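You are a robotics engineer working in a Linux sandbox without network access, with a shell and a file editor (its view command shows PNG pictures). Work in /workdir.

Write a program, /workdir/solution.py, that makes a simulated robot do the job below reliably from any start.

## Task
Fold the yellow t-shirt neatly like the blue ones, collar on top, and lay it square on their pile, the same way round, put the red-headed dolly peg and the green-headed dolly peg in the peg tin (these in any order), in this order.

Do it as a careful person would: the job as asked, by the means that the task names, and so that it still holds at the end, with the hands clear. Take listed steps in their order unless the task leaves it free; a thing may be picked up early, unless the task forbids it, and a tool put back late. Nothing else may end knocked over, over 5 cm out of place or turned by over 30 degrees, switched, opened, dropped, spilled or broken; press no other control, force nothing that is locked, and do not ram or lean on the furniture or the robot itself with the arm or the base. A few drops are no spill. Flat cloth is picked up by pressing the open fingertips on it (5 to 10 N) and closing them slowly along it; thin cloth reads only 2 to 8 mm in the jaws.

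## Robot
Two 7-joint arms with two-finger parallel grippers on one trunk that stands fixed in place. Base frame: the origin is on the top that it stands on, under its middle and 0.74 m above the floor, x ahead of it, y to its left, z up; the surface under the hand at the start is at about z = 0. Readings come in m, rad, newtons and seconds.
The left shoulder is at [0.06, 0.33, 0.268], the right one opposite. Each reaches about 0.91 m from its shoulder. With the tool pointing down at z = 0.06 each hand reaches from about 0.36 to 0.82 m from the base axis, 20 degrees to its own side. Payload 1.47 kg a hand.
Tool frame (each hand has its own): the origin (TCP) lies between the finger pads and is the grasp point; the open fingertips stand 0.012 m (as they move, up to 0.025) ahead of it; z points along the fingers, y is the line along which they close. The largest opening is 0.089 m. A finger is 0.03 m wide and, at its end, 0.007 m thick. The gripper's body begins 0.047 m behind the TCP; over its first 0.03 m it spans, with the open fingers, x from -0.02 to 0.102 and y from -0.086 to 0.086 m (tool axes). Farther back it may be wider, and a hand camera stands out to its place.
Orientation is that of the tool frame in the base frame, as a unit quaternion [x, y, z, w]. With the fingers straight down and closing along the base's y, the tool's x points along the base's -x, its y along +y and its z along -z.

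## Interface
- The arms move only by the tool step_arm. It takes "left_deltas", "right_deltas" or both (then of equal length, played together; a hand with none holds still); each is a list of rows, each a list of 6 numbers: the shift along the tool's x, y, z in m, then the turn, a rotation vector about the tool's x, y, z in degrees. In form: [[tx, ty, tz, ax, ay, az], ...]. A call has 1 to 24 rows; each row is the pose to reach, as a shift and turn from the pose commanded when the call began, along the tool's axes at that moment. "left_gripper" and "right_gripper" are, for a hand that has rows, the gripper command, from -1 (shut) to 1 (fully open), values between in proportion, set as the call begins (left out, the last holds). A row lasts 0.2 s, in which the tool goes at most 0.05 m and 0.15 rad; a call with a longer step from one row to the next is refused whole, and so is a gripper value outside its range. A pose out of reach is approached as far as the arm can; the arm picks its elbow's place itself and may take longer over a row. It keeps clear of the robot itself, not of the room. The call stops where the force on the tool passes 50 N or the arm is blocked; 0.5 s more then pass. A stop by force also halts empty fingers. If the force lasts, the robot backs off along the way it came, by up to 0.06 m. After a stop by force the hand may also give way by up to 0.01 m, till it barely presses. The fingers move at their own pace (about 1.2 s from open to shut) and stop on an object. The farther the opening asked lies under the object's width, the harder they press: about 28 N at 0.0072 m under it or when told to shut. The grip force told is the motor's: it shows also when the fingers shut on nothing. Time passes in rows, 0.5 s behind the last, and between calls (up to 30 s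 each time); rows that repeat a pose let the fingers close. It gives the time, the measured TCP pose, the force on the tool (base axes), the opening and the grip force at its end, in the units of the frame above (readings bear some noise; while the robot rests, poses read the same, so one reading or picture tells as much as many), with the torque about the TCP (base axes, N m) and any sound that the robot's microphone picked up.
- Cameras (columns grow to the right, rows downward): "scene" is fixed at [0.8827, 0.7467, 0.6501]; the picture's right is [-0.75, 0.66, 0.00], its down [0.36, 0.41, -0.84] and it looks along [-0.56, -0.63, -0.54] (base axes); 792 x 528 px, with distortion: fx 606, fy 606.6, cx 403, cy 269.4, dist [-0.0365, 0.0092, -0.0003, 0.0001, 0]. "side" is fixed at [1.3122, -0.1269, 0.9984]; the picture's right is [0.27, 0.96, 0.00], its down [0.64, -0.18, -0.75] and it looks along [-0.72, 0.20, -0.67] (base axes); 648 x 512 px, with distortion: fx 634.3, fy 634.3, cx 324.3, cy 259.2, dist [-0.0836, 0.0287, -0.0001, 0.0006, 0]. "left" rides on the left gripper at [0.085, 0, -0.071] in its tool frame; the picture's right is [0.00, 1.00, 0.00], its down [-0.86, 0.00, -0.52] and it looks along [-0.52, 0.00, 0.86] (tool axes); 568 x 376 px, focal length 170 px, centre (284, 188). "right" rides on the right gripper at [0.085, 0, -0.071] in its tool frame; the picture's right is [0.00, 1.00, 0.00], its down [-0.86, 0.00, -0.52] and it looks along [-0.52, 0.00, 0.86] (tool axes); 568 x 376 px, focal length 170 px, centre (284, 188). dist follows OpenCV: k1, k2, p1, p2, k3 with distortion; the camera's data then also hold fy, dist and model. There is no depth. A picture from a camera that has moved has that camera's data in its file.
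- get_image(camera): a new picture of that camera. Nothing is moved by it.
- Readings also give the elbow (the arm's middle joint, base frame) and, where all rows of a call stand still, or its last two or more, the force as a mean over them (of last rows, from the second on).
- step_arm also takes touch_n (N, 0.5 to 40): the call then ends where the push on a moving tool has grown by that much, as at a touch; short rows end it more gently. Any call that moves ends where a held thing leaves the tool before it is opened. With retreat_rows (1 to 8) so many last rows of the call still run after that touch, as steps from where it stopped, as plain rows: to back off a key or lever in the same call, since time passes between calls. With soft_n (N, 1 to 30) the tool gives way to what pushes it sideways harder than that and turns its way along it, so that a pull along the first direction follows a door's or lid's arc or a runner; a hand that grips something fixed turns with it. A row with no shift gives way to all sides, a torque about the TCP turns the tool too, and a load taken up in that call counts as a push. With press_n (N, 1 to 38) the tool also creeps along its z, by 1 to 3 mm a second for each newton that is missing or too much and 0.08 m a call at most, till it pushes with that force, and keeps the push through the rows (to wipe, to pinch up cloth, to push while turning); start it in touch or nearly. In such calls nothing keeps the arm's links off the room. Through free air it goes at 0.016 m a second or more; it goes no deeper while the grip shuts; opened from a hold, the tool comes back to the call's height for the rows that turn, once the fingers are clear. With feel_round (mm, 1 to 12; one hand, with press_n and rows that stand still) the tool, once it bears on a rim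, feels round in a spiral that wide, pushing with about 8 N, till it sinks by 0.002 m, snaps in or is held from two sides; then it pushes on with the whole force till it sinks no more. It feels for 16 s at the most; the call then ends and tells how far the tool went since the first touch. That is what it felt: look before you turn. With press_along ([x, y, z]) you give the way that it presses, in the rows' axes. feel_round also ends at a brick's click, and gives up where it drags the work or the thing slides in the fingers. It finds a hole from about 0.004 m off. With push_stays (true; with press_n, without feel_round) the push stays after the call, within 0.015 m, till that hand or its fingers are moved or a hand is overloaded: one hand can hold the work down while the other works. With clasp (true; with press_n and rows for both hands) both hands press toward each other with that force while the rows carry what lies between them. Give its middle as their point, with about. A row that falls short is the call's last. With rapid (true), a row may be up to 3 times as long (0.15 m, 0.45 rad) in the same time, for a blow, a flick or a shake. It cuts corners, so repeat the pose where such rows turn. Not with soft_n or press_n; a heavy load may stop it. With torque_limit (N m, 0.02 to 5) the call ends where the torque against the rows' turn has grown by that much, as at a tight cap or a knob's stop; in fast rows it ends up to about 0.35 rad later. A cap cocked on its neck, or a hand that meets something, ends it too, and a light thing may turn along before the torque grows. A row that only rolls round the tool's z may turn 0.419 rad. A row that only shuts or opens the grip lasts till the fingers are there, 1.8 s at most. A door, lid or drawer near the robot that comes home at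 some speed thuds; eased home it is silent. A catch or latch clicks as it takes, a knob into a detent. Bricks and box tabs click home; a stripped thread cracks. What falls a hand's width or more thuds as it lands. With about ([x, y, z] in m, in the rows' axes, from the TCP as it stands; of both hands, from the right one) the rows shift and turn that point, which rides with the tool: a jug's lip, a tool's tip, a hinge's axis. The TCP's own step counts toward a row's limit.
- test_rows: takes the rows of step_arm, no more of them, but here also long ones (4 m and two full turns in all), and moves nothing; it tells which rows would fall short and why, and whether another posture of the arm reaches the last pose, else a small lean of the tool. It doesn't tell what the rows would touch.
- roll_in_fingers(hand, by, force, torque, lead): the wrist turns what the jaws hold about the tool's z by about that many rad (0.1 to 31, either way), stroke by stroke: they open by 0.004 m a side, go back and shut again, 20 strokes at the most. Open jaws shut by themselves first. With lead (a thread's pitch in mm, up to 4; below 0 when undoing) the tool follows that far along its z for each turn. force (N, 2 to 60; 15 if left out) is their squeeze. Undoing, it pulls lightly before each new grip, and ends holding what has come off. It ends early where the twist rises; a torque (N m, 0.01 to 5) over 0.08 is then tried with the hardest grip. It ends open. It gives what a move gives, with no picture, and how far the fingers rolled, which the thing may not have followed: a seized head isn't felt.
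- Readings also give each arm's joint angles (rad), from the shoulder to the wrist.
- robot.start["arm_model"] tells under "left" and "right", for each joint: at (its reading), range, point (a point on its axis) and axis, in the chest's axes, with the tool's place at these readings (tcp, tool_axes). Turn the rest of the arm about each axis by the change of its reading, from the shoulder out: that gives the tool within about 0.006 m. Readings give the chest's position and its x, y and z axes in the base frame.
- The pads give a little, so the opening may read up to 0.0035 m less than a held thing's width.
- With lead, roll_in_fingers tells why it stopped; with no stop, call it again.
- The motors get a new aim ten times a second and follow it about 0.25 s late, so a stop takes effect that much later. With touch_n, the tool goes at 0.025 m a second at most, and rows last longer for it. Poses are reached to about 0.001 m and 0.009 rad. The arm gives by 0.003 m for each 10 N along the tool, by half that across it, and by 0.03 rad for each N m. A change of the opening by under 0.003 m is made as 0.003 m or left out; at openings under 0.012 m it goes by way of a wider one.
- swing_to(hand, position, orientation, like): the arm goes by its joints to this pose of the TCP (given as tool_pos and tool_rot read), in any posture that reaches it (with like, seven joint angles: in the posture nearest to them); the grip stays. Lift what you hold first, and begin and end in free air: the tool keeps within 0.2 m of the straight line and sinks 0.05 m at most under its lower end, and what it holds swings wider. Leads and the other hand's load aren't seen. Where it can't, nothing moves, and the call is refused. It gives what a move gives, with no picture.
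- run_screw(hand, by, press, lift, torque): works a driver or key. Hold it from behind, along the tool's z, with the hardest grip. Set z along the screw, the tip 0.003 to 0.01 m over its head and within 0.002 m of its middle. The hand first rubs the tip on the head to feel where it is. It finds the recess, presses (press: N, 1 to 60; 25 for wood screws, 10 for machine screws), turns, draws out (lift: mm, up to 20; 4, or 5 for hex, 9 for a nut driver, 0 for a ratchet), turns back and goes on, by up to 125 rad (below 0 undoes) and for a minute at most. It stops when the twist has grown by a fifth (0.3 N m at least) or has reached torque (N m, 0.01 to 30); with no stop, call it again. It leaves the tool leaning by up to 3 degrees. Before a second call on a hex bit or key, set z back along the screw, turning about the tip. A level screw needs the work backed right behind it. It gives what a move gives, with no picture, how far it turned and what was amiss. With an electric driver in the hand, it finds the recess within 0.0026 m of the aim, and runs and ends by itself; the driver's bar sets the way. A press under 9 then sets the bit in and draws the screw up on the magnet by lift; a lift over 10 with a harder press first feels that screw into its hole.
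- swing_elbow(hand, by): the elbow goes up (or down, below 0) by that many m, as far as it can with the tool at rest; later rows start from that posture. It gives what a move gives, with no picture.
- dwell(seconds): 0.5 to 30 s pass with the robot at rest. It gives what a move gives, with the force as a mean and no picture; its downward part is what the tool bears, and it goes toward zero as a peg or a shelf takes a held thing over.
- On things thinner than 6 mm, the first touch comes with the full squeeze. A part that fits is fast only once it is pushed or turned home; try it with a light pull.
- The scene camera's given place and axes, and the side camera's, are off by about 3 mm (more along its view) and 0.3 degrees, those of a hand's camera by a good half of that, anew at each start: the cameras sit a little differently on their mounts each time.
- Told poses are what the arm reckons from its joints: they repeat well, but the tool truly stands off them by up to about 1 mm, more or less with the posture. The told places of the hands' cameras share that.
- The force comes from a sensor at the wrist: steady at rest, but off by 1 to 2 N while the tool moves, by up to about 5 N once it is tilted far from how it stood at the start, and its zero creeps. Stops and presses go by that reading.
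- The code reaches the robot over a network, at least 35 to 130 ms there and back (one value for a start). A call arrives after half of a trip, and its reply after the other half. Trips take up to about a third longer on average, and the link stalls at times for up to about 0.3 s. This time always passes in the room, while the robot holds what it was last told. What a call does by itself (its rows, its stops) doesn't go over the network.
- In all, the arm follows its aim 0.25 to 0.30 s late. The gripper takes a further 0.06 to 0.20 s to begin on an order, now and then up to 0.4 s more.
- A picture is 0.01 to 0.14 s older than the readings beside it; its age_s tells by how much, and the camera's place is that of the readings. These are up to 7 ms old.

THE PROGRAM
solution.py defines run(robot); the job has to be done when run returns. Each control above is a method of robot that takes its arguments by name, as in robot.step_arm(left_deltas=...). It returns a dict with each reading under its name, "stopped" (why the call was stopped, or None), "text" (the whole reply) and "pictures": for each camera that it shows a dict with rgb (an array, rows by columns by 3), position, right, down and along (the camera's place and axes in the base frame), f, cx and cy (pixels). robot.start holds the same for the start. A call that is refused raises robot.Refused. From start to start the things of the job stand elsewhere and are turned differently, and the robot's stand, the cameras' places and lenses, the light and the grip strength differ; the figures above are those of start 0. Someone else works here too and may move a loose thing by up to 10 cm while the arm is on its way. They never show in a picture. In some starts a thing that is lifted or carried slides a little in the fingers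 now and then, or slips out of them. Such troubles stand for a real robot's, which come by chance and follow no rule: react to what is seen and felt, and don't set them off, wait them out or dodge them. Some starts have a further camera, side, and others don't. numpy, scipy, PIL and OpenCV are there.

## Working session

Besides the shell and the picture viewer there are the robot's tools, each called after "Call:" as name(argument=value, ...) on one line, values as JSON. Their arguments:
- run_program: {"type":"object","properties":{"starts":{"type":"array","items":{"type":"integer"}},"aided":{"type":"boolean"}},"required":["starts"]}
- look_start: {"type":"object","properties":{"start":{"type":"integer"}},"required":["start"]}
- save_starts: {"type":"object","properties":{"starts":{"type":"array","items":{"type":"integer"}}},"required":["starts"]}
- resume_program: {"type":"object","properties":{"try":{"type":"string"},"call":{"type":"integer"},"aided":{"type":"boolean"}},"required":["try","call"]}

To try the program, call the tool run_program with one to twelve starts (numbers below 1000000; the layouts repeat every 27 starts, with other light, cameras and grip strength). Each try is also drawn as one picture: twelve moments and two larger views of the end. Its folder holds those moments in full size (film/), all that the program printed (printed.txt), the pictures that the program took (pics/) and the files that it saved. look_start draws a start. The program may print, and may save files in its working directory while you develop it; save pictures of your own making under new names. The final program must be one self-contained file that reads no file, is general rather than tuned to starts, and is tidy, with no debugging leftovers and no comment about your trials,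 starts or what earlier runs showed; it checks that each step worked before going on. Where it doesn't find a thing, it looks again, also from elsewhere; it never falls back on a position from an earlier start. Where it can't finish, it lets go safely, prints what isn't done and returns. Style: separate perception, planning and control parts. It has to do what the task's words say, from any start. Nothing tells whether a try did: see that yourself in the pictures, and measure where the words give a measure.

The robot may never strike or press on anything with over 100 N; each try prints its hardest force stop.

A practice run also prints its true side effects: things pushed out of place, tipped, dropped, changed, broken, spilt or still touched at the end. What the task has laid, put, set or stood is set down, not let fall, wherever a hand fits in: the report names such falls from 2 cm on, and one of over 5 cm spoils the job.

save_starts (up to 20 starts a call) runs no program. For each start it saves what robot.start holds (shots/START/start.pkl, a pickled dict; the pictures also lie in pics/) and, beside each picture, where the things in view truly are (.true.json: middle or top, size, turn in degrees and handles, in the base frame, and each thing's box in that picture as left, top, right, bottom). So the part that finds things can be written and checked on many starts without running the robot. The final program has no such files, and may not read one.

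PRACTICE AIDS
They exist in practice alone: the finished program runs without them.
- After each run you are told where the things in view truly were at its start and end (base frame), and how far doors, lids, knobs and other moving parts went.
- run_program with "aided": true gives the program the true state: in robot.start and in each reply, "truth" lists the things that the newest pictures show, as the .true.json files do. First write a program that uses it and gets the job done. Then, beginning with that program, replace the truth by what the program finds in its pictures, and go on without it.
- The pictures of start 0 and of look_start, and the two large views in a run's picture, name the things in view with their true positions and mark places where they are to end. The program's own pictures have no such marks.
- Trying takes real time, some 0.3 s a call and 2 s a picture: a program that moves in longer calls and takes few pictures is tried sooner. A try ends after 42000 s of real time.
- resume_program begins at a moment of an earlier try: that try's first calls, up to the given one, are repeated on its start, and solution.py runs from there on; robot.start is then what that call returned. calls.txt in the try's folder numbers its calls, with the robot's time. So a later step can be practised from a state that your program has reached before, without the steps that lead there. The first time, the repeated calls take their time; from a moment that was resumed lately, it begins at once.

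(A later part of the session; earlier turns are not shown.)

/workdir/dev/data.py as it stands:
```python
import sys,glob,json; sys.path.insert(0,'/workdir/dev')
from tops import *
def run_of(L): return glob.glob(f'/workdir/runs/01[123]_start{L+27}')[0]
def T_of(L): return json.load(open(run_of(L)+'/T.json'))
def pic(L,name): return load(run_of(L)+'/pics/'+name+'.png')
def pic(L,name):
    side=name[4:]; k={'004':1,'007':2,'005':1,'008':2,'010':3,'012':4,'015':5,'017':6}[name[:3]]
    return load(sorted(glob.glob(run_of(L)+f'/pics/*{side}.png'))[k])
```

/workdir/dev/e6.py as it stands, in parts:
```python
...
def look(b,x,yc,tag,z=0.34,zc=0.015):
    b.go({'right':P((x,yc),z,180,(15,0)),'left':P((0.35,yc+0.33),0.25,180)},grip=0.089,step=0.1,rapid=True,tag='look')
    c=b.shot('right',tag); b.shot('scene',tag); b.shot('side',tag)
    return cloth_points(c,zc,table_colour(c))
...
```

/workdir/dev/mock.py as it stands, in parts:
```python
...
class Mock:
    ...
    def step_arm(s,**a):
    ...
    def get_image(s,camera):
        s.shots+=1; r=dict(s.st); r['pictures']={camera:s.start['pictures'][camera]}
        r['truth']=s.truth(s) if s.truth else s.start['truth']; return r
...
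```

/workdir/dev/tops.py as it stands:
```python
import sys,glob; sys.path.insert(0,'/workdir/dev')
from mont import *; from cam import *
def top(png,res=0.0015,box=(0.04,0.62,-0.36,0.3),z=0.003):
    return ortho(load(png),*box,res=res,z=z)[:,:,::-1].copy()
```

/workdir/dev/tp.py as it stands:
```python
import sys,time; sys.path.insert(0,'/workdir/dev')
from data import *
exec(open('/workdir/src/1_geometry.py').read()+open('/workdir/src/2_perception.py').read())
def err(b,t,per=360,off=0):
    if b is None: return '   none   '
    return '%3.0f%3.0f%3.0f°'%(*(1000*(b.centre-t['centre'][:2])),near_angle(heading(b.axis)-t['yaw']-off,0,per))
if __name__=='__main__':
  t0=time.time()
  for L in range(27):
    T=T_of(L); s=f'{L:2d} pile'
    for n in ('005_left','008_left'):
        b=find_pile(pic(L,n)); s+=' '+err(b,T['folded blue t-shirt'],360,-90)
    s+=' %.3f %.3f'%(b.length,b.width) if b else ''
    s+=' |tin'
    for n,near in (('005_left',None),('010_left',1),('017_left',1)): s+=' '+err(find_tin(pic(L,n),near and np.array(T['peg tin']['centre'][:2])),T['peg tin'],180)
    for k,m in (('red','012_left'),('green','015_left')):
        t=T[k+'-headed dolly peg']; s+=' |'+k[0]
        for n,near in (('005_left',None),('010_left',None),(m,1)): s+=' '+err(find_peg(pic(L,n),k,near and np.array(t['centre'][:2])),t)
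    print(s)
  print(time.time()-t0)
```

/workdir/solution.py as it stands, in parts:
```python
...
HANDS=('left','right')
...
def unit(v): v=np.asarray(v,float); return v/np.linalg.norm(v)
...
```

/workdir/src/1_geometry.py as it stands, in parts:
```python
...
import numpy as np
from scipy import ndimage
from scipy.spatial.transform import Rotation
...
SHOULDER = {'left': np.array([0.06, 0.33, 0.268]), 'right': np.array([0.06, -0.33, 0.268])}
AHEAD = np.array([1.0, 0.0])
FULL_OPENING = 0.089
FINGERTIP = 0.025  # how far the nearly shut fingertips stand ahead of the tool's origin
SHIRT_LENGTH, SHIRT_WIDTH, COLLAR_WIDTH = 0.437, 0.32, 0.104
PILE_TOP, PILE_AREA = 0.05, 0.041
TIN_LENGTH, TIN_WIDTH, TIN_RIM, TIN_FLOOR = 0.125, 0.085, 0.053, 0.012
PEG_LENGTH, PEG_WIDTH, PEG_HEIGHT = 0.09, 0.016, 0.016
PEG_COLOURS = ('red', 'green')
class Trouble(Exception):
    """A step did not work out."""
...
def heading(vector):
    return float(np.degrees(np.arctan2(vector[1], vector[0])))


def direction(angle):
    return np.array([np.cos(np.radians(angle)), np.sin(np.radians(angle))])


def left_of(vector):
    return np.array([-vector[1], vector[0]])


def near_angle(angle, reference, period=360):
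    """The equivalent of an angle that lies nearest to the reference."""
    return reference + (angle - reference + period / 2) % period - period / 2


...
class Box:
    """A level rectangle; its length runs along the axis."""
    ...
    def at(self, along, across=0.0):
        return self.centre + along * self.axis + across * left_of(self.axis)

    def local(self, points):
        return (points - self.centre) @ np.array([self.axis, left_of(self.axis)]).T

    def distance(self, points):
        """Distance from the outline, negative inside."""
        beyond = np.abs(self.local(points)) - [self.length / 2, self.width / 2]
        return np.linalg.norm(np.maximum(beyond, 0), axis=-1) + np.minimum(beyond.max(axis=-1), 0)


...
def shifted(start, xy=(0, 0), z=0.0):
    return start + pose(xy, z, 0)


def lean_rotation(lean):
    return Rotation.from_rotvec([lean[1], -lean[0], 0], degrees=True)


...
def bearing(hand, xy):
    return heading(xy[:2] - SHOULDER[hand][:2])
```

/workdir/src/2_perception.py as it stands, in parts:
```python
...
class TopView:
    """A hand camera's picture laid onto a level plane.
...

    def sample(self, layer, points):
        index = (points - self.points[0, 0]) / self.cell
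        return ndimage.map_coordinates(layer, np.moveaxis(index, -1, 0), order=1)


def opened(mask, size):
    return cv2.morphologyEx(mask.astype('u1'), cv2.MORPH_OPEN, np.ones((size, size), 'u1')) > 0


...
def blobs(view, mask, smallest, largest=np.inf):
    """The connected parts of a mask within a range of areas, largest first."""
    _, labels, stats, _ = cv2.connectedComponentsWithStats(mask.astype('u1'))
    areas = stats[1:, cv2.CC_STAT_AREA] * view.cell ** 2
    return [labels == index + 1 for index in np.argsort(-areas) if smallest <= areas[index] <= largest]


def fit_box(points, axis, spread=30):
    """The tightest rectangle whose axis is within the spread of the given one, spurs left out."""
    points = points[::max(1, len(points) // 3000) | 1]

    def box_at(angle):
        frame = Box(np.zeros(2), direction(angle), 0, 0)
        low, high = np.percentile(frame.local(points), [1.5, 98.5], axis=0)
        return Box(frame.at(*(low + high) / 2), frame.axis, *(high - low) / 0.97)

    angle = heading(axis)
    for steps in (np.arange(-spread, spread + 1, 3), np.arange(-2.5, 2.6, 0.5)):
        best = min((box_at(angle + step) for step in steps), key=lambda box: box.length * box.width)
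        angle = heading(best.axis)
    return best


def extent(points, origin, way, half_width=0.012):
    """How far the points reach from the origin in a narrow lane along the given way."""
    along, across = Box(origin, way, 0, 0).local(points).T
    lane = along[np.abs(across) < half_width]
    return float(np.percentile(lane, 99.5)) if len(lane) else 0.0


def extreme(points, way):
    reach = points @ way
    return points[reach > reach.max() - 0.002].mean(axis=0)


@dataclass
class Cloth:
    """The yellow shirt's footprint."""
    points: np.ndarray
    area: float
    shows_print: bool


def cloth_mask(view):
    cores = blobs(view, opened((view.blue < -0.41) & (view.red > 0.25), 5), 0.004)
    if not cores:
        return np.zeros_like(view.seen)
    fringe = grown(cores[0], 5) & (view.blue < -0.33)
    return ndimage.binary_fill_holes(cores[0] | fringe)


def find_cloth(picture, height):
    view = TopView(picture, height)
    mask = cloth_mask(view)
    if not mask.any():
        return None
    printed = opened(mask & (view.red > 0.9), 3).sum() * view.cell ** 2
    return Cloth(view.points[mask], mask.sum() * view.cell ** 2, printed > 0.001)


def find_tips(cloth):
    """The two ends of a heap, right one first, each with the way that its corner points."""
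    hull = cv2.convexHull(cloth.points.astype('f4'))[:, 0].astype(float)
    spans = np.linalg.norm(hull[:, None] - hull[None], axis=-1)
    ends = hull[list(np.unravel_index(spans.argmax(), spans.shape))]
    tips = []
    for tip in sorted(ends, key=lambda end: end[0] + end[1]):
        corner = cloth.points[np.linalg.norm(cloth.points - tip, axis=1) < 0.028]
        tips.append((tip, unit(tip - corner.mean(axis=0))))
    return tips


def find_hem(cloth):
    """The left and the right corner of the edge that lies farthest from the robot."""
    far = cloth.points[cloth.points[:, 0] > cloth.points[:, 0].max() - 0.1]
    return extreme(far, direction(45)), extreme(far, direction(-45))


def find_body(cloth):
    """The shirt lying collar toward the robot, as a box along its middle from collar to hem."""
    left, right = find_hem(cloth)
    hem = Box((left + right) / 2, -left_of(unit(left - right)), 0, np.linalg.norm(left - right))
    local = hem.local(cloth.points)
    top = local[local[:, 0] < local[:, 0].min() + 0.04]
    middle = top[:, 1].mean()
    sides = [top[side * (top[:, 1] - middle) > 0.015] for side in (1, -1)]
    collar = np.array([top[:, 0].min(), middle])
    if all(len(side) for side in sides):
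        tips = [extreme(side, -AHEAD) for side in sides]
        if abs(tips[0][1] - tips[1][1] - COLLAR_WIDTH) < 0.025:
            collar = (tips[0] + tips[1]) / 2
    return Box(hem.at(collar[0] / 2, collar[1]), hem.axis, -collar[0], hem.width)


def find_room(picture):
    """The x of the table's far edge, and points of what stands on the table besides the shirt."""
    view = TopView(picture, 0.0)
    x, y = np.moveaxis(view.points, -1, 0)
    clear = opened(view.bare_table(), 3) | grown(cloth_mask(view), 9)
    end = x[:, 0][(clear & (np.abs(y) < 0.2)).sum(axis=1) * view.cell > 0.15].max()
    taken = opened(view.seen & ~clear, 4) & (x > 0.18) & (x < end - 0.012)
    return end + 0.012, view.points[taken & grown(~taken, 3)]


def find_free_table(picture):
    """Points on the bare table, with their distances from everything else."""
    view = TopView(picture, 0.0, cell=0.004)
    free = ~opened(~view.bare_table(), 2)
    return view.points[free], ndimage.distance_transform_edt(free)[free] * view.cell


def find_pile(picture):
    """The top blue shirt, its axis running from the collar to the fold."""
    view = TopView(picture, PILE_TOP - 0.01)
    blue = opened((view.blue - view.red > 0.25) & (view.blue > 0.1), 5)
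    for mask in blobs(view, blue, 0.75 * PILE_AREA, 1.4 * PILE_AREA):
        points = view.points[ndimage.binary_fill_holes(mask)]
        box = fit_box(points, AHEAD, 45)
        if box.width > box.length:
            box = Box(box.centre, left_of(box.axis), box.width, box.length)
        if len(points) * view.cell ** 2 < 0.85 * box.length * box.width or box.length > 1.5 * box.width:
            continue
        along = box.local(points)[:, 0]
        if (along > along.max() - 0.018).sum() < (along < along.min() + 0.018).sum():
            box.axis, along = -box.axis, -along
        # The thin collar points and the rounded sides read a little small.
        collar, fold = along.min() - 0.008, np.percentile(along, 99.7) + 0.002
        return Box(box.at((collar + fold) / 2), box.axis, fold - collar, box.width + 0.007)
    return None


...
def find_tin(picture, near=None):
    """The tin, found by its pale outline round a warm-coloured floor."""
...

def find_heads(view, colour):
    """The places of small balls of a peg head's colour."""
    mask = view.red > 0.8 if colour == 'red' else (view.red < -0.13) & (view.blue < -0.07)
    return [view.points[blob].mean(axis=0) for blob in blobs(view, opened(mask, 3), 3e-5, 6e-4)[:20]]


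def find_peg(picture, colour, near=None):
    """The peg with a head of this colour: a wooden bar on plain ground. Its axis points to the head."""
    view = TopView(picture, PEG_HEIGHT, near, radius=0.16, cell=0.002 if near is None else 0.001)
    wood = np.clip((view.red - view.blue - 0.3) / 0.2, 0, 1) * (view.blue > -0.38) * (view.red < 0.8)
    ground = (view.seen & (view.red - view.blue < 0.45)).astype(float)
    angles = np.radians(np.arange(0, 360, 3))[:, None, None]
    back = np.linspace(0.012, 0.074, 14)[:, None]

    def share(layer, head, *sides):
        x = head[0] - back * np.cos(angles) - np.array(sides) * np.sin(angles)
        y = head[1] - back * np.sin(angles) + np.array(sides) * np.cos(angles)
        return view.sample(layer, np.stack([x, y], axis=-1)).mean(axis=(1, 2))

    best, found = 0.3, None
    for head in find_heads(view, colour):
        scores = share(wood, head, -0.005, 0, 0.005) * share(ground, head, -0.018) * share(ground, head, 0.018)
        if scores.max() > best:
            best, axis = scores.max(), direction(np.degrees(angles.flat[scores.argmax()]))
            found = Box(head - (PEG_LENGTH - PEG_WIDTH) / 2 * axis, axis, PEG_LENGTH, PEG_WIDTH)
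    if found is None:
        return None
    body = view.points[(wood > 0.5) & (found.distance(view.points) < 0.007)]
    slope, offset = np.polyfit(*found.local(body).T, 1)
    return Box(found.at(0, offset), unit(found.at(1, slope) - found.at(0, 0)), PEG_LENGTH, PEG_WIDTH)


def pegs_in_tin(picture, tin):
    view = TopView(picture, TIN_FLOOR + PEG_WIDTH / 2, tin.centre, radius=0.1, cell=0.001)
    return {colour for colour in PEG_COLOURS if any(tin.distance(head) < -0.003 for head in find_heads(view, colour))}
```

View /workdir/tmp/a.png

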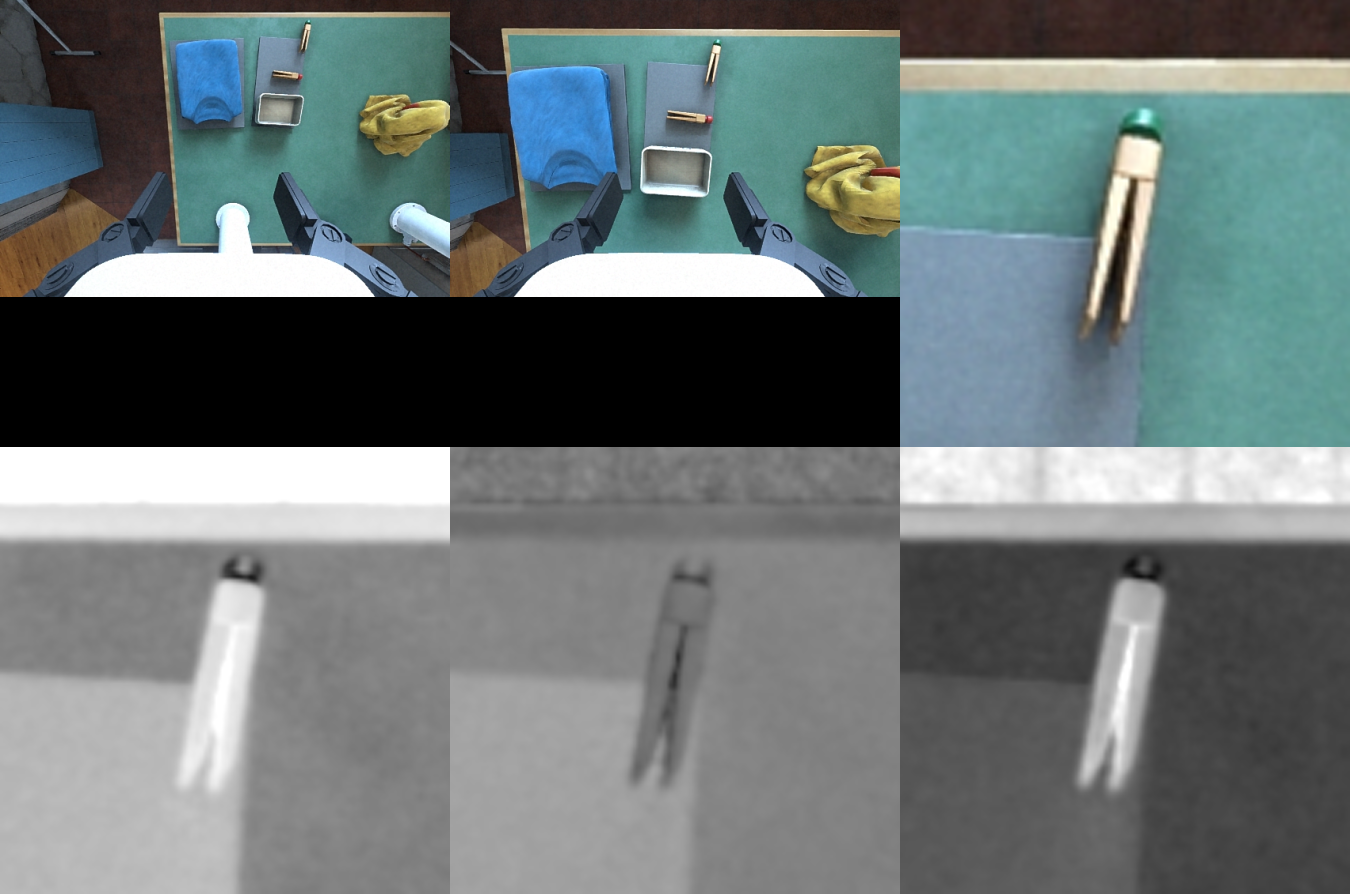

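```bash
cd /workdir; python - <<'E'
p='src/2_perception.py'; s=open(p).read()
a=s.index('def find_heads'); b=s.index('def find_peg')
s=s[:a]+'''def find_heads(view, colour):
    """The places of small balls of a peg head's colour that have plain ground round them."""
    mask = view.red > 0.8 if colour == 'red' else (view.red < -0.1) & (view.red + view.blue < -0.22)
    _, _, stats, middles = cv2.connectedComponentsWithStats(mask.astype('u1'))
    areas = stats[:, cv2.CC_STAT_AREA] * view.cell ** 2
    heads = view.points[0, 0] + middles[(areas > 3e-5) & (areas < 6e-4), ::-1] * view.cell
    ring = 0.018 * direction(np.arange(0, 360, 20)).T
    return heads[view.sample(view.plain_ground(), heads[:, None] + ring).mean(axis=1) > 0.5]


'''+s[b:]
s=s.replace("ground = (view.seen & (view.red - view.blue < 0.45)).astype(float)","ground = view.plain_ground()")
s=s.replace('''    def sample(self''','''    def plain_ground(self):
        """1 where there is neither wood nor wicker, yellow cloth or floor."""
        return (self.seen & (self.red - self.blue < 0.5)).astype(float)

    def sample(self''')
a=s.index('def fit_box'); b=s.index('def extreme')
s=s[:a]+'''def extent(points, origin, way, half_width=0.012):
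    """How far the points reach from the origin in a narrow lane along the given way."""
    along, across = Box(origin, way, 0, 0).local(points).T
    lane = along[np.abs(across) < half_width]
    return float(np.percentile(lane, 99.5)) if len(lane) else 0.0


def fit_edge(points, origin, way, span):
    """The distance from the origin of the edge that faces the given way, and the angle it is turned by."""
    lanes = np.linspace(-span / 2, span / 2, 9)
    reach = [extent(points, origin + lane * left_of(way), way, span / 16) for lane in lanes]
    slope, offset = stats.siegelslopes(reach, lanes)
    return offset, -np.degrees(np.arctan(slope))


def fit_box(points, axis, spread=30):
    """The rectangle that the points fill, spurs left out; its axis is within the spread of the given one."""
    sample = points[::max(1, len(points) // 3000) | 1]

    def box_at(angle):
        frame = Box(np.zeros(2), direction(angle), 0, 0)
        low, high = np.percentile(frame.local(sample), [1.5, 98.5], axis=0)
        return Box(frame.at(*(low + high) / 2), frame.axis, *(high - low) / 0.97)

    boxes = (box_at(heading(axis) + turn) for turn in np.arange(-spread, spread + 1, 3))
    box = min(boxes, key=lambda box: box.length * box.width)
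    turns = [fit_edge(points, box.centre, side * left_of(box.axis), 0.7 * box.length)[1] for side in (1, -1)]
    return box_at(heading(box.axis) + np.clip(np.mean(turns), -6, 6))


'''+s[b:]
s=s.replace('''        box = fit_box(points, AHEAD, 45)
        if box.width > box.length:
            box = Box(box.centre, left_of(box.axis), box.width, box.length)
''','''        box = fit_box(points, AHEAD, 45)
        if box.width > box.length:
            box = fit_box(points, left_of(box.axis), 3)
''')
s=s.replace("_, labels, stats, _ =","_, labels, sizes, _ =").replace("areas = stats[1:,","areas = sizes[1:,").replace("_, _, stats, middles","_, _, sizes, middles").replace("areas = stats[:,","areas = sizes[:,")
open(p,'w').write(s)
p='src/1_geometry.py'; s=open(p).read(); s=s.replace("from scipy import ndimage","from scipy import ndimage, stats"); open(p,'w').write(s)
E
python dev/tp.py | cut -c1-45,82-200
```

```text
 0 pile  -4 -1  2°   0 -2  1° 0.228 0.187 |tir   2 -0 -1°   2 -3 -0°   2 -3 -0° |g   4 -0  0°   5 -3  0°   3 -3  0°
 1 pile   0  3  1°   1  2  1° 0.226 0.185 |tir   3  1  0°   2  1 -0°  -0 -1  0° |g   6  1  2°   4  1  3°   4 -0  1°
 2 pile   3  2  1°   3  1  1° 0.227 0.187 |tir    none      3 -2  0°   2 -4  1° |g   4  2  3°   5  1  2°   3  3 -1°
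 3 pile  -1  5  1°  -0  4  1° 0.226 0.185 |tir  -2  4  0°  -1 -0  1°   2  3  1° |g   1  4 -0°   0  3  0°  -2  3  1°
 4 pile   1 -1  1°   1 -2  1° 0.230 0.187 |tir   4 -4  1°   4 -1 -0°   2  0 -0° |g   3 -1 -3°   3 -2 -1°   7 -2 -0°
 5 pile   4 -1  1°   2 -0  0° 0.228 0.187 |tir   3 -3  1°   3 -3  1°   1 -3  1° |g   2 -1 -1°   2 -1 -1°  -2 -1 -0°
 6 pile   2  3  0°   2  2  0° 0.226 0.187 |tir   3  2 -1°   3  2 -0°   2  2 -0° |g   2  2 -1°   2  2 -0°  -1  0  0°
 7 pile  -4  1  1°  -2  1  1° 0.225 0.185 |tir  -0  1  2°  -1  0  3°  -4  2  0° |g  -2  0 -3°  -4  0 -5°  -3  5  0°
 8 pile  -4  4  1°  -2  5  1° 0.228 0.186 |tir  -3  4 -0°  -2  4  1°   0  5  0° |g  -4  4 -1°  -4  4 -1°  -6  2 -1°
 9 pile   2  3  2°   1  4  2° 0.226 0.186 |tir   2  3  1°   2  3  1°   2  3  1° |g   5  6  1°   4  4  0°  -0  5  1°
10 pile   1  3  2°  -0  3  1° 0.229 0.187 |tir   1  2  2°   0 -1  1°  -2 -3  1° |g   1  0 -0°   0 -2 -2°  -1  3 -0°
11 pile   0  0  1°   2  1  0° 0.226 0.185 |tir   1 -1  1°   1 -2  1°  -1 -1  1° |g  -0  0  1°  -1 -1  1°  -2 -1  0°
12 pile  -2  3  1°  -2  3  1° 0.230 0.188 |tir  -1  2  0°  -2  2  1°   0  3  0° |g  -2  2 -0°  -2  1 -0°  -6 -3  0°
13 pile  -2  3  1°   0  3  1° 0.227 0.186 |tir   0  2  0°   1  0  0°   0 -2  1° |g   1  1 -0°   1 -1 -3°  -2  6  0°
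14 pile  -3  1  0°  -2  1  1° 0.227 0.186 |tir  -1 -1  1°  -0 -1 -1°  -3 -4 -0° |g    none     -2  1  2°   4  0 -1°
15 pile  -3  4  1°  -3  3  2° 0.227 0.186 |tir  -2  2  0°  -3  2  0°  -2  4  0° |g  -3  3  1°  -4  2  1°  -5  3  1°
16 pile  -1 -0  1°  -1  0  1° 0.227 0.187 |tir  -1 -0 -0°  -1 -2  0°  -3 -1  1° |g  -3 -1  1°  -1 -2 -1°  -2 -5 -1°
17 pile  -2  3  1°  -0  4  1° 0.225 0.185 |tir   1  2  1°   1  1  1°   1  1  1° |g   1  2  0°   1  1 -1°  -1 -1  0°
18 pile   2  5  1°   2  3  1° 0.230 0.188 |tir   1  0  1°   2  1  1°  -4 -1  1° |g   1 -1  0°   2 -1 -0°  -3 -0 -0°
19 pile  -1  0  1°   2  1  1° 0.226 0.187 |tir   2  0  2°   1 -0  0°  -1 -2  2° |g   1  3 -1°   0  2 -1°   4 -1 -0°
20 pile  -3  0  1°  -2  1  1° 0.227 0.186 |tir  -2  1  0°  -1  0  0°  -4 -2 -0° |g  -2  1  1°  -1 -1 -2°  -5 -4 -1°
21 pile  -3  2  2°  -1  3  1° 0.226 0.186 |tir  -1  1 -1°  -0  1  0°  -3  2  0° |g  -1  3 -0°  -1  2 -1°  -3  1  1°
22 pile   0  3  1°   2  4  0° 0.227 0.186 |tir   2  3  0°   2  3  1°   0  4  1° |g   1  5  1°   0  5 -2°  -2  4  1°
23 pile  -0  2  1°  -0  1  1° 0.230 0.189 |tir   3  1 -1°   3  2 -1°   1  0 -1° |g   2 -3  0°   1 -2  1°   1 -3 -0°
24 pile  10  4-179°  -3  3  1° 0.225 0.186 |t|r   0  1 -0°   1  0  0°  -1  0 -0° |g   1  3  2°   2  3 -3°  -4 -0 -1°
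25 pile  -1  5  1°  -1  4  1° 0.228 0.187 |tir   1  3  0°   0  4  4°  -1  5  0° |g   1  3 -1°  -0  4  0°  -5 -1 -0°
26 pile  -2  2  2°  -2  2  1° 0.230 0.188 |tir  -1 -0  0°   0 -1  1°  -0  1 -0° |g  -1  0  3°   0 -1  3°  -4 -4 -0°
21.262092351913452
```

```bash
cd /workdir; python - <<'E'
p='src/2_perception.py'; s=open(p).read()
s=s.replace('''    """The yellow shirt's footprint."""
    points: np.ndarray
    area: float
    shows_print: bool
''','''    """The yellow shirt's footprint, and the middle of the print on its front if that shows."""
    points: np.ndarray
    area: float
    print_at: np.ndarray
''')
s=s.replace('''    printed = opened(mask & (view.red > 0.9), 3).sum() * view.cell ** 2
    return Cloth(view.points[mask], mask.sum() * view.cell ** 2, printed > 0.001)
''','''    prints = blobs(view, mask & (view.red > 0.9), 0.001)
    return Cloth(view.points[mask], mask.sum() * view.cell ** 2, view.points[prints[0]].mean(axis=0) if prints else None)
''')
a=s.index('def find_hem'); b=s.index('def find_room')
s=s[:a]+'''def find_hem(cloth):
    """The straight edge far from the robot, as a box of no length that faces outward, or None."""
    far = cloth.points[cloth.points[:, 0] > cloth.points[:, 0].max() - 0.1]
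    left, right = extreme(far, direction(45)), extreme(far, direction(-45))
    width = np.linalg.norm(left - right)
    if not 0.14 < width < SHIRT_WIDTH + 0.03:
        return None
    middle, outward = (left + right) / 2, -left_of(left - right) / width
    bulge, turn = fit_edge(cloth.points, middle - 0.05 * outward, outward, 0.8 * width)
    if abs(bulge - 0.05) > 0.02 or abs(turn) > 10 or abs(heading(outward)) > 25:
        return None
    return Box(middle, outward, 0, width)


def find_body(cloth):
    """The shirt at full length on its front, as a box along its middle from collar to hem, or None."""
    hem = find_hem(cloth)
    if hem is None or cloth.print_at is not None:
        return None
    offset, turn = fit_edge(cloth.points, hem.at(-0.05), hem.axis, 0.8 * hem.width)
    hem = Box(hem.at(offset - 0.05), direction(heading(hem.axis) + turn), 0, hem.width)
    local = hem.local(cloth.points)
    top = local[local[:, 0] < local[:, 0].min() + 0.04]
    collar = np.array([top[:, 0].min(), top[:, 1].mean()])
    halves = [top[side * (top[:, 1] - collar[1]) > 0.015] for side in (1, -1)]
    if all(len(half) for half in halves):
        left, right = (extreme(half, -AHEAD) for half in halves)
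        if abs(left[1] - right[1] - COLLAR_WIDTH) < 0.025:
            collar = (left + right) / 2
    if abs(collar[0] + SHIRT_LENGTH) > 0.035:
        return None
    return Box(hem.at(collar[0] / 2, collar[1]), hem.axis, -collar[0], hem.width)


def side_reach(cloth, body, side):
    """How far the cloth reaches out from the body's middle line, at several places from shoulder to hem."""
    places = np.linspace(0.05 - body.length / 2, body.length / 2 - 0.02, 14)
    return np.array([extent(cloth.points, body.at(along), side * left_of(body.axis)) for along in places])


def find_packet(cloth):
    """The folded shirt, front up, its axis running from the collar to the fold, or None."""
    if cloth.print_at is None:
        return None
    box = fit_box(cloth.points, cloth.print_at - cloth.points.mean(axis=0))
    if not (0.17 < box.length < 0.28 and 0.15 < box.width < 0.24 and cloth.area > 0.85 * box.length * box.width):
        return None
    fold, _ = fit_edge(cloth.points, box.centre, box.axis, 0.75 * box.width)
    collar = np.mean([extent(cloth.points, box.at(0, side * COLLAR_WIDTH / 2), -box.axis, 0.02) for side in (1, -1)])
    return Box(box.at((fold - collar) / 2), box.axis, fold + collar, box.width)


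'''+s[b:]
open(p,'w').write(s)
E
cat > src/3_planning.py <<'E'
# ======================================================================================= planning
# Heights here are those of the fingertips. A way maps each hand that moves to its list of poses.

NARROW, MEDIUM, WIDE = 0.03, 0.035, 0.04  # openings for pinching cloth
PEG_OPENING = 0.028
PINCH_HEIGHT = 0.006
PEG_CARRY_HEIGHT = TIN_RIM + 0.022
GRIP_SPAN = 0.14  # between the hands on the shoulders


def finger_axis(lean):
    tip = np.radians(np.hypot(*lean))
    return np.append(np.radians(lean) * np.sinc(tip / np.pi), -np.cos(tip))


def tips_at(xy, z, yaw, lean=(0, 0)):
    """The pose that puts the fingertips at a place."""
    return pose(xy, z, yaw, lean) - np.append(FINGERTIP * finger_axis(lean), [0, 0, 0])


def tips_of(tool):
    return tool[:3] + FINGERTIP * finger_axis(tool[4:])


def strain(hand, tool):
    """How far the wrist would lie outside the range that the arm covers well; 0 within it."""
    fingers = finger_axis(tool[4:])
    flange = tool[:3] - 0.247 * fingers - SHOULDER[hand]
    outward = flange * [1, 1, 0]
    span = np.linalg.norm(flange - 0.076 * unit(outward - (outward @ fingers) * fingers))
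    return max(span - 0.638, 0.148 - span, 0.165 - np.linalg.norm(outward), 0.0)


def easiest(hand, options):
    """The first of the poses that is within reach, or else the one that is nearest to it."""
    tried = []
    for tool in options:
        tried.append(tool)
        if strain(hand, tool) == 0:
            return tool
    return min(tried, key=lambda tool: strain(hand, tool))


def reaching(hand, xy, z, yaw, lean=(0, 0)):
    """Fingertips at a place, leaned from or toward the shoulder as far as the arm's reach asks for."""
    outward = direction(bearing(hand, xy))
    radial = np.dot(lean, outward)
    sideways = lean - radial * outward
    is_far = np.linalg.norm(xy - SHOULDER[hand][:2]) > 0.45
    leans = np.arange(radial, 66, 1.5) if is_far else np.arange(radial, -36, -1.5)
    fade = 15 if is_far else np.inf
    return easiest(hand, (tips_at(xy, z, yaw, tip * outward + sideways * max(0, 1 - abs(tip - radial) / fade))
                          for tip in leans))


def pinching(hand, xy, yaw, tip=0, surface=0.0):
    """A pose just over flat cloth. It only tips about the line of closing, so that both fingers bear."""
    tips = sorted(range(-25, 23), key=lambda other: abs(other - tip))
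    return easiest(hand, (tips_at(xy, surface + PINCH_HEIGHT + 0.015 * abs(np.sin(np.radians(tip))), yaw,
                                  tip * direction(yaw)) for tip in tips))


def usable_yaw(hand, xy, yaw):
    """The yaw, or the opposite one if that is needed to keep the wrist's last joint off its stop."""
    return yaw if 25 < (yaw - bearing(hand, xy)) % 360 < 335 else yaw + 180


def overhead(hand, xy, wide=False):
    """A pose from which the hand's camera looks down on a place."""
    return reaching(hand, xy - 0.03 * AHEAD, 0.335 if wide else 0.25, 180, (15 if wide else 22, 0))


def as_way(moments):
    """Turns a list of simultaneous poses into a way."""
    return {hand: [moment[hand] for moment in moments] for hand in moments[0]}


def plan_hem_place(table_end, obstacles):
    """Where the middle of the hem goes so that the flat shirt is clear of things and well within reach."""
    def merit(hem):
        body = Box(hem - SHIRT_LENGTH / 2 * AHEAD, AHEAD, SHIRT_LENGTH, SHIRT_WIDTH)
        sleeves = Box(hem - [0.31, 0.012], AHEAD, 0.17, 0.455)  # with room for the hand on the basket's side
        clearance = min(box.distance(obstacles).min(initial=0.02) for box in (body, sleeves))
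        grips = [pinching('right', hem - [0.335, 0.185], 180), pinching('left', hem - [0.025, 0.15], 180)]
        cramp = sum(strain(hand, grip) + 0.0003 * np.hypot(*grip[4:]) for hand, grip in zip(HANDS[::-1], grips))
        return clearance - cramp - max(0.0, hem[0] + 0.04 - table_end) - 0.05 * abs(hem[1] + 0.04)

    return max((np.array([x, y]) for x in (0.53, 0.545, 0.56) for y in np.arange(-0.12, 0.041, 0.01)), key=merit)


def plan_sleeve_grip(hand, tip, outward):
    """A pinch on a corner that sticks out of the heap, and the pose from which the hand slides in."""
    depth, turn, run_up = (0.038, 180, 0.05) if hand == 'left' else (VARIANT['depth'], VARIANT['turn'], 0.005)
    xy = tip - depth * outward
    grip = pinching(hand, xy, usable_yaw(hand, xy, heading(outward) + turn))
    return grip, shifted(grip, run_up * outward, 0.014)


def is_cramped(grip, obstacles):
    """Whether the right hand lacks the room for a grip, so near to its shoulder, the trunk or the basket."""
    return (strain('right', grip) > 0 or np.linalg.norm(grip[:2]) < 0.15
            or np.linalg.norm(obstacles - grip[:2], axis=1).min(initial=1) < 0.085)


def side_by_side(x, y, z, span, yaws=(180, 180), lean=(0, 0)):
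    return {hand: reaching(hand, np.array([x, y + side * span / 2]), z, yaw, lean)
            for hand, side, yaw in zip(HANDS, (1, -1), yaws)}


def plan_lay_by_sleeves(y, span, table_end, yaws):
    """Lowers the hanging shirt toward the robot, so that it lands on its front with the hem far."""
    back = max(0.0, 0.53 - table_end)
    profile = ((0.585, 0.305, 15, 0), (0.535, 0.245, 10, 0), (0.33, 0.075, 0, 0), (0.24, 0.045, 0, 0.06))
    return as_way([side_by_side(x - back, y, z, span - slack, yaws, (lean, 0)) for x, z, lean, slack in profile])


def plan_hem_grips(hem, inset):
    return {hand: pinching(hand, hem.at(-0.017, side * (hem.width / 2 - inset)), heading(hem.axis) + 180)
            for hand, side in zip(HANDS, (1, -1))}


def plan_lay_by_hem(hem, span):
    """Lowers the shirt that hangs by its hem away from the robot, so that the collar lands near."""
    profile = ((0.43, 0.405), (0.39, 0.355), (0.09, 0.065), (0.02, 0.01))
    return as_way([side_by_side(hem[0] - back, hem[1], z, span) for back, z in profile])


def turn_over(start, end, low):
    """Share of the way, place and height along which a flap is turned over without being pulled."""
    radius = np.linalg.norm(end - start) / 2
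    profile = ((0.2, 0.55, 0.004), (0.5, 0.87, 0.007), (0.8, 0.52, 0.014), (1, 0, 0.02), (1, 0, low))
    return [(share, start + share * (end - start), rise * radius + extra) for share, rise, extra in profile]


def plan_side_fold(cloth, body, side, half_width, table_end):
    """Grips on the sleeve and the hem of one side (1 is left), and the way that folds them in."""
    outward = side * left_of(body.axis)
    hem_inset = max(0.024, body.at(body.length / 2)[0] - table_end + 0.025)
    places = (0.1 - body.length / 2, body.length / 2 - hem_inset)
    grips, way = {}, {}
    for hand, along in zip(HANDS[::side], places):
        middle = body.at(along)
        grip = extent(cloth.points, middle, outward) - NARROW / 2 + 0.004
        flap = max(grip - NARROW / 2 - half_width, 0.012)
        start, end = middle + grip * outward, middle + (half_width - flap + 0.016) * outward
        grips[hand] = pinching(hand, start, heading(body.axis) + 180)
        way[hand] = [tips_at(xy, z, grips[hand][3], grips[hand][4:]) for _, xy, z in turn_over(start, end, 0.016)]
    return grips, way


def plan_half_fold(cloth, body, length):
    """Grips on both shoulders, and the way that lays them over the hem for a packet of this length."""
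    lanes = {hand: body.at(0, side * GRIP_SPAN / 2) for hand, side in zip(HANDS, (1, -1))}
    depth = np.mean([extent(cloth.points, lane, -body.axis) for lane in lanes.values()]) - MEDIUM / 2 + 0.003
    tail = body.length / 2 - depth + MEDIUM / 2
    end = 2 * length - body.length / 2 - tail + 0.01
    # The jaws lie along the slope of the shoulders; the hands lean alike, to keep clear of each other.
    yaws = {'left': heading(body.axis) + 250, 'right': heading(body.axis) + 110}
    grips = {'right': pinching('right', lanes['right'] - depth * body.axis, yaws['right'], 4)}
    grips['left'] = pinching('left', lanes['left'] - depth * body.axis, yaws['left'],
                             max(4, 2 - grips['right'][4:] @ direction(yaws['right'])))
    way = {}
    for hand, side in zip(HANDS, (1, -1)):
        way[hand] = []
        for share, xy, z in turn_over(lanes[hand] - depth * body.axis, lanes[hand] + end * body.axis, 0.014):
            yaw = yaws[hand] + 40 * side * share
            tip = (1 - share) * grips[hand][4:] @ direction(yaws[hand]) + 6 * share
            way[hand].append(reaching(hand, xy, z, yaw, tip * direction(yaw) - 15 * max(0, 2 * share - 1) * body.axis))
    return grips, way


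class Carry:
    """Takes the packet by its open end with both hands, lets it hang, turns it and lays it down again."""

    LAY = ((0, 0.225), (0.03, 0.185), (0.3, 0.15), (0.65, 0.09), (0.93, 0.03), (1, 0.015))

    def __init__(self, packet, under_length, target, surface):
        self.packet, self.target, self.surface = packet, target, surface
        self.start = heading(-packet.axis)
        self.turn = near_angle(heading(-target.axis) - self.start, 45)
        self.sense = 1 if self.turn > -45 else -1
        self.left_side = 1 if direction(self.start + self.turn / 2)[0] > 0 else -1
        self.hang = min(under_length - 0.008, packet.length - 0.034)
        self.high = 0.27 + 0.6 * surface

    def places(self, middle, collar):
        """For each hand its place, yaw and tip. They lean apart, the one whose camera faces the other more so."""
        sides = zip(HANDS, (self.left_side, -self.left_side))
        return [(hand, middle + side * (GRIP_SPAN / 2 - 0.004) * direction(collar + 90), collar + 90 * self.sense,
                 -21 if side == self.sense else 12) for hand, side in sides]

    def pair(self, middle, z, collar):
        apart = 15 * abs(direction(collar)[1]) * min(1, z / 0.225)
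        return {hand: reaching(hand, xy, z, yaw, tip * direction(yaw) + [0, apart if hand == 'right' else -apart])
                for hand, xy, yaw, tip in self.places(middle, collar)}

    def within_reach(self, middle, z, collar):
        """The pair at that place, or as much short of it along the packet as the arms' reach asks for."""
        for short in np.arange(0, 0.1, 0.004):
            poses = self.pair(middle + short * direction(collar), z, collar)
            if not any(strain(hand, tool) for hand, tool in poses.items()):
                break
        return poses

    def grips(self):
        middle = self.packet.at(self.packet.length / 2 - self.hang)
        return {hand: pinching(hand, xy, yaw, tip) for hand, xy, yaw, tip in self.places(middle, self.start)}

    def lift(self):
        return as_way([self.pair(self.packet.at(self.packet.length / 2 - share * self.hang), z, self.start)
                       for share, z in ((0.86, 0.072), (0.5, 0.172), (0.28, self.high))])

    def cross(self):
        start = self.packet.at(self.packet.length / 2 - 0.28 * self.hang)
        end = self.target.at(self.target.length / 2 - 0.008)
        haste = 1.5 if np.linalg.norm(end - start) > 0.3 else 1
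        return as_way([self.within_reach(start + share * (end - start), self.high,
                                         self.start + self.turn * min(1, haste * share))
                       for share in np.linspace(0, 1, 7)[1:]])

    def lay(self):
        start = self.target.length / 2 - 0.008
        return as_way([self.within_reach(self.target.at(start - share * (self.hang - 0.014)), self.surface + z,
                                         self.start + self.turn) for share, z in self.LAY])


def misfit(packet, pile):
    """How far the packet's corners lie from where they should at the worst, and the shift that centres it."""
    corners = np.array([packet.at(end * packet.length / 2, side * packet.width / 2)
                        for end in (1, -1) for side in (1, -1)])
    beyond = np.abs(pile.local(corners)) - [pile.length / 2, pile.width / 2]
    return np.abs(beyond + 0.004).max(), pile.centre - packet.centre


def plan_tug(cloth, packet, shift):
    """A pinch on the edge that leads when the packet on the pile is shifted, and the way that pulls it."""
    edges = (packet.axis, -packet.axis, left_of(packet.axis), -left_of(packet.axis))
    outward = max(edges, key=lambda edge: edge @ shift)
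    xy = packet.centre + (extent(cloth.points, packet.centre, outward) - NARROW / 2) * outward
    grip = pinching('left', xy, near_angle(heading(outward) + 90, 135, 180), surface=PILE_TOP + 0.008)
    pull = shift - 0.004 * outward
    return {'left': grip}, {'left': [shifted(grip, z=0.008), shifted(grip, pull, 0.008), shifted(grip, pull, 0.003)]}


def over_peg(peg, z):
    """The left hand across a peg, its camera turned away from the pile."""
    xy = peg.at(0.003)
    return reaching('left', xy, z, usable_yaw('left', xy, near_angle(heading(peg.axis), 115, 180)))


def crowds_pile(peg, pile):
    """Whether the hand, taking this peg, would brush a shirt that lies on the pile."""
    knuckles = np.array([peg.at(along, across) for along in (-0.018, 0.018) for across in (-0.05, 0, 0.05)])
    return pile.distance(knuckles).min() < 0.006


def plan_peg_rest(free, clearance, hem, pile, tin):
    """A place on the bare table near the tin where a peg is in nobody's way, or None."""
    reach = np.linalg.norm(free - SHOULDER['left'][:2], axis=1)
    good = (clearance > 0.052) & (reach > 0.23) & (reach < 0.62) & (pile.distance(free) > 0.08)
    good &= np.abs(free[:, 1] - hem[1]) > 0.3
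    if not good.any():
        return None
    return Box(free[good][tin.distance(free[good]).argmin()], left_of(AHEAD), PEG_LENGTH, PEG_WIDTH)


def plan_peg_bed(tin, taken):
    """Where a peg goes in the tin: along it, beside the middle, away from a peg that lies there."""
    side = -np.sign(tin.local(taken[0])[1]) if taken else np.sign(left_of(tin.axis) @ (tin.centre - SHOULDER['left'][:2]))
    return Box(tin.at(0, 0.011 * side), tin.axis, PEG_LENGTH, PEG_WIDTH)


E
cat > src/4_control.py <<'E'
# ======================================================================================== control

class Arms:
    """Moves both arms through poses and reports what they hold."""

    def __init__(self, robot):
        self.robot = robot
        self.state = robot.start

    def pose(self, hand):
        position = np.array(self.state[hand + '_tool_pos'])
        rotation = Rotation.from_quat(self.state[hand + '_tool_rot'])
        fingers = rotation.apply([0, 0, 1])
        lean = direction(heading(fingers)) * np.degrees(np.arccos(np.clip(-fingers[2], -1, 1)))
        yaw = heading((lean_rotation(lean).inv() * rotation).apply([-1, 0, 0]))
        last_joint = np.degrees(self.state[hand + '_joint angles'][6]) * (1 if hand == 'left' else -1)
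        return pose(position, position[2], near_angle(yaw, bearing(hand, position) + 180 + last_joint), lean)

    def width(self, hand):
        return self.state[hand + '_width']

    def push(self, hand):
        return self.state[hand + '_contact_force'][2]

    def holds_cloth(self, hand):
        return 0.001 < self.width(hand) < 0.018

    def photo(self, hand):
        return self.robot.get_image(camera=hand)['pictures'][hand]

    def _step(self, rows, opening, **options):
        for hand, deltas in rows.items():
            options[hand + '_deltas'] = np.asarray(deltas, float).tolist()
            if opening is not None:
                options[hand + '_gripper'] = 2 * opening / FULL_OPENING - 1
        self.state = self.robot.step_arm(**options)
        return self.state['stopped']

    def _deltas(self, hand, poses):
        """Rows from the commanded pose, which lies below the measured one while the hand presses."""
        start = self.pose(hand)
        if self.push(hand) > 3:
            start[2] -= 0.0004 * self.push(hand)
        back = orientation(start).inv()
        return [np.append(back.apply(tool[:3] - start[:3]), (back * orientation(tool)).as_rotvec(degrees=True))
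                for tool in poses]

    def _rows(self, way, stride, turn):
        """Cuts a way into rows, equally many for all hands. Yaws go round the last joint's stop."""
        legs = {hand: [self.pose(hand)] + [pose(tool, tool[2], near_angle(tool[3], bearing(hand, tool) + 180), tool[4:])
                                           for tool in poses] for hand, poses in way.items()}
        rows = {hand: [] for hand in way}
        count = len(next(iter(way.values())))
        for leg, longest in enumerate(np.broadcast_to(stride, count)):
            moves = {hand: poses[leg + 1] - poses[leg] for hand, poses in legs.items()}
            parts = max(max(np.linalg.norm(move[:3]) / longest, 1.1 * np.radians(np.linalg.norm(move[3:])) / turn)
                        for move in moves.values())
            shares = np.linspace(0, 1, max(1, int(np.ceil(parts))) + 1)[1:]
            for hand, move in moves.items():
                rows[hand] += [legs[hand][leg] + share * move for share in shares]
        return rows

    def move(self, way, stride=0.045, opening=None, **options):
        """Follows a way. Returns True if it ended early at a touch that was asked for."""
        way = {hand: poses if isinstance(poses, list) else [poses] for hand, poses in way.items()}
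        turn = 0.4 if options.get('rapid') else 0.14
        while True:
            rows = self._rows(way, stride, turn)
            stopped = self._step({hand: self._deltas(hand, poses[:24]) for hand, poses in rows.items()},
                                 opening, **options)
            if stopped and 'touch_n' in options:
                return True
            if stopped:
                raise Trouble(stopped)
            # A call also ends at a row that falls short: go on with the rows after it.
            gaps = sum(np.linalg.norm((np.array(poses[:24]) - self.pose(hand)) * [1, 1, 1, 2e-3, 2e-3, 2e-3], axis=1)
                       for hand, poses in rows.items())
            done = len(gaps) if gaps[-1] < 0.012 * len(way) else gaps.argmin() + 2
            way = {hand: poses[done:] for hand, poses in rows.items()}
            stride = np.max(stride)
            if not any(way.values()):
                break
        if gaps[-1] > 0.04:
            raise Trouble('a hand cannot reach its place')
        return False

    def travel(self, way, opening=None):
        self.move(way, 0.11, opening, rapid=True)

    def swing(self, hand, tool):
        """Goes to a pose in the arm's plain elbow-up posture."""
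        side, turn = (1 if hand == 'left' else -1), bearing(hand, tool)
        like = [-side * np.radians(turn), -0.2, 0, 1.7, 0, 1.4, side * np.radians(near_angle(tool[3] - turn - 180, 0))]
        try:
            self.state = self.robot.swing_to(hand=hand, position=tool[:3].tolist(), like=[float(q) for q in like],
                                             orientation=orientation(tool).as_quat().tolist())
        except self.robot.Refused:
            self.move({hand: tool})

    def stay(self, hands, opening=None, **options):
        stopped = self._step({hand: np.zeros((3, 6)) for hand in hands}, opening, **options)
        if stopped:
            raise Trouble(stopped)

    def press(self, grips, opening, force, run_up=None):
        """Comes down on the given poses and presses the fingertips on what lies there."""
        last = run_up or {hand: shifted(grip, z=0.03) for hand, grip in grips.items()}
        way = {hand: [shifted(last[hand], z=0.1), shifted(last[hand], z=0.04), last[hand], grips[hand]] for hand in grips}
        self.move(way, [0.1, 0.06, 0.04, 0.025], opening, rapid=True)
        for _ in range(3):
            self.stay(grips, press_n=force)
            if all(self.push(hand) > force - 3 for hand in grips):
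                return
        raise Trouble('the fingertips found nothing to press on')

    def pinch(self, grips, opening, run_up=None):
        self.press(grips, opening, 7, run_up)
        self.stay(grips, opening=0)
        self.check_cloth(grips)

    def check_cloth(self, hands):
        if not all(self.holds_cloth(hand) for hand in hands):
            raise Trouble('the cloth is not in the jaws')

    def carry_cloth(self, way, stride=0.045, **options):
        self.move(way, stride, **options)
        self.check_cloth(way)

    def release(self, hands, opening, sweep=(0, 0)):
        """Opens, strokes the cloth's end flat along the sweep, and rises."""
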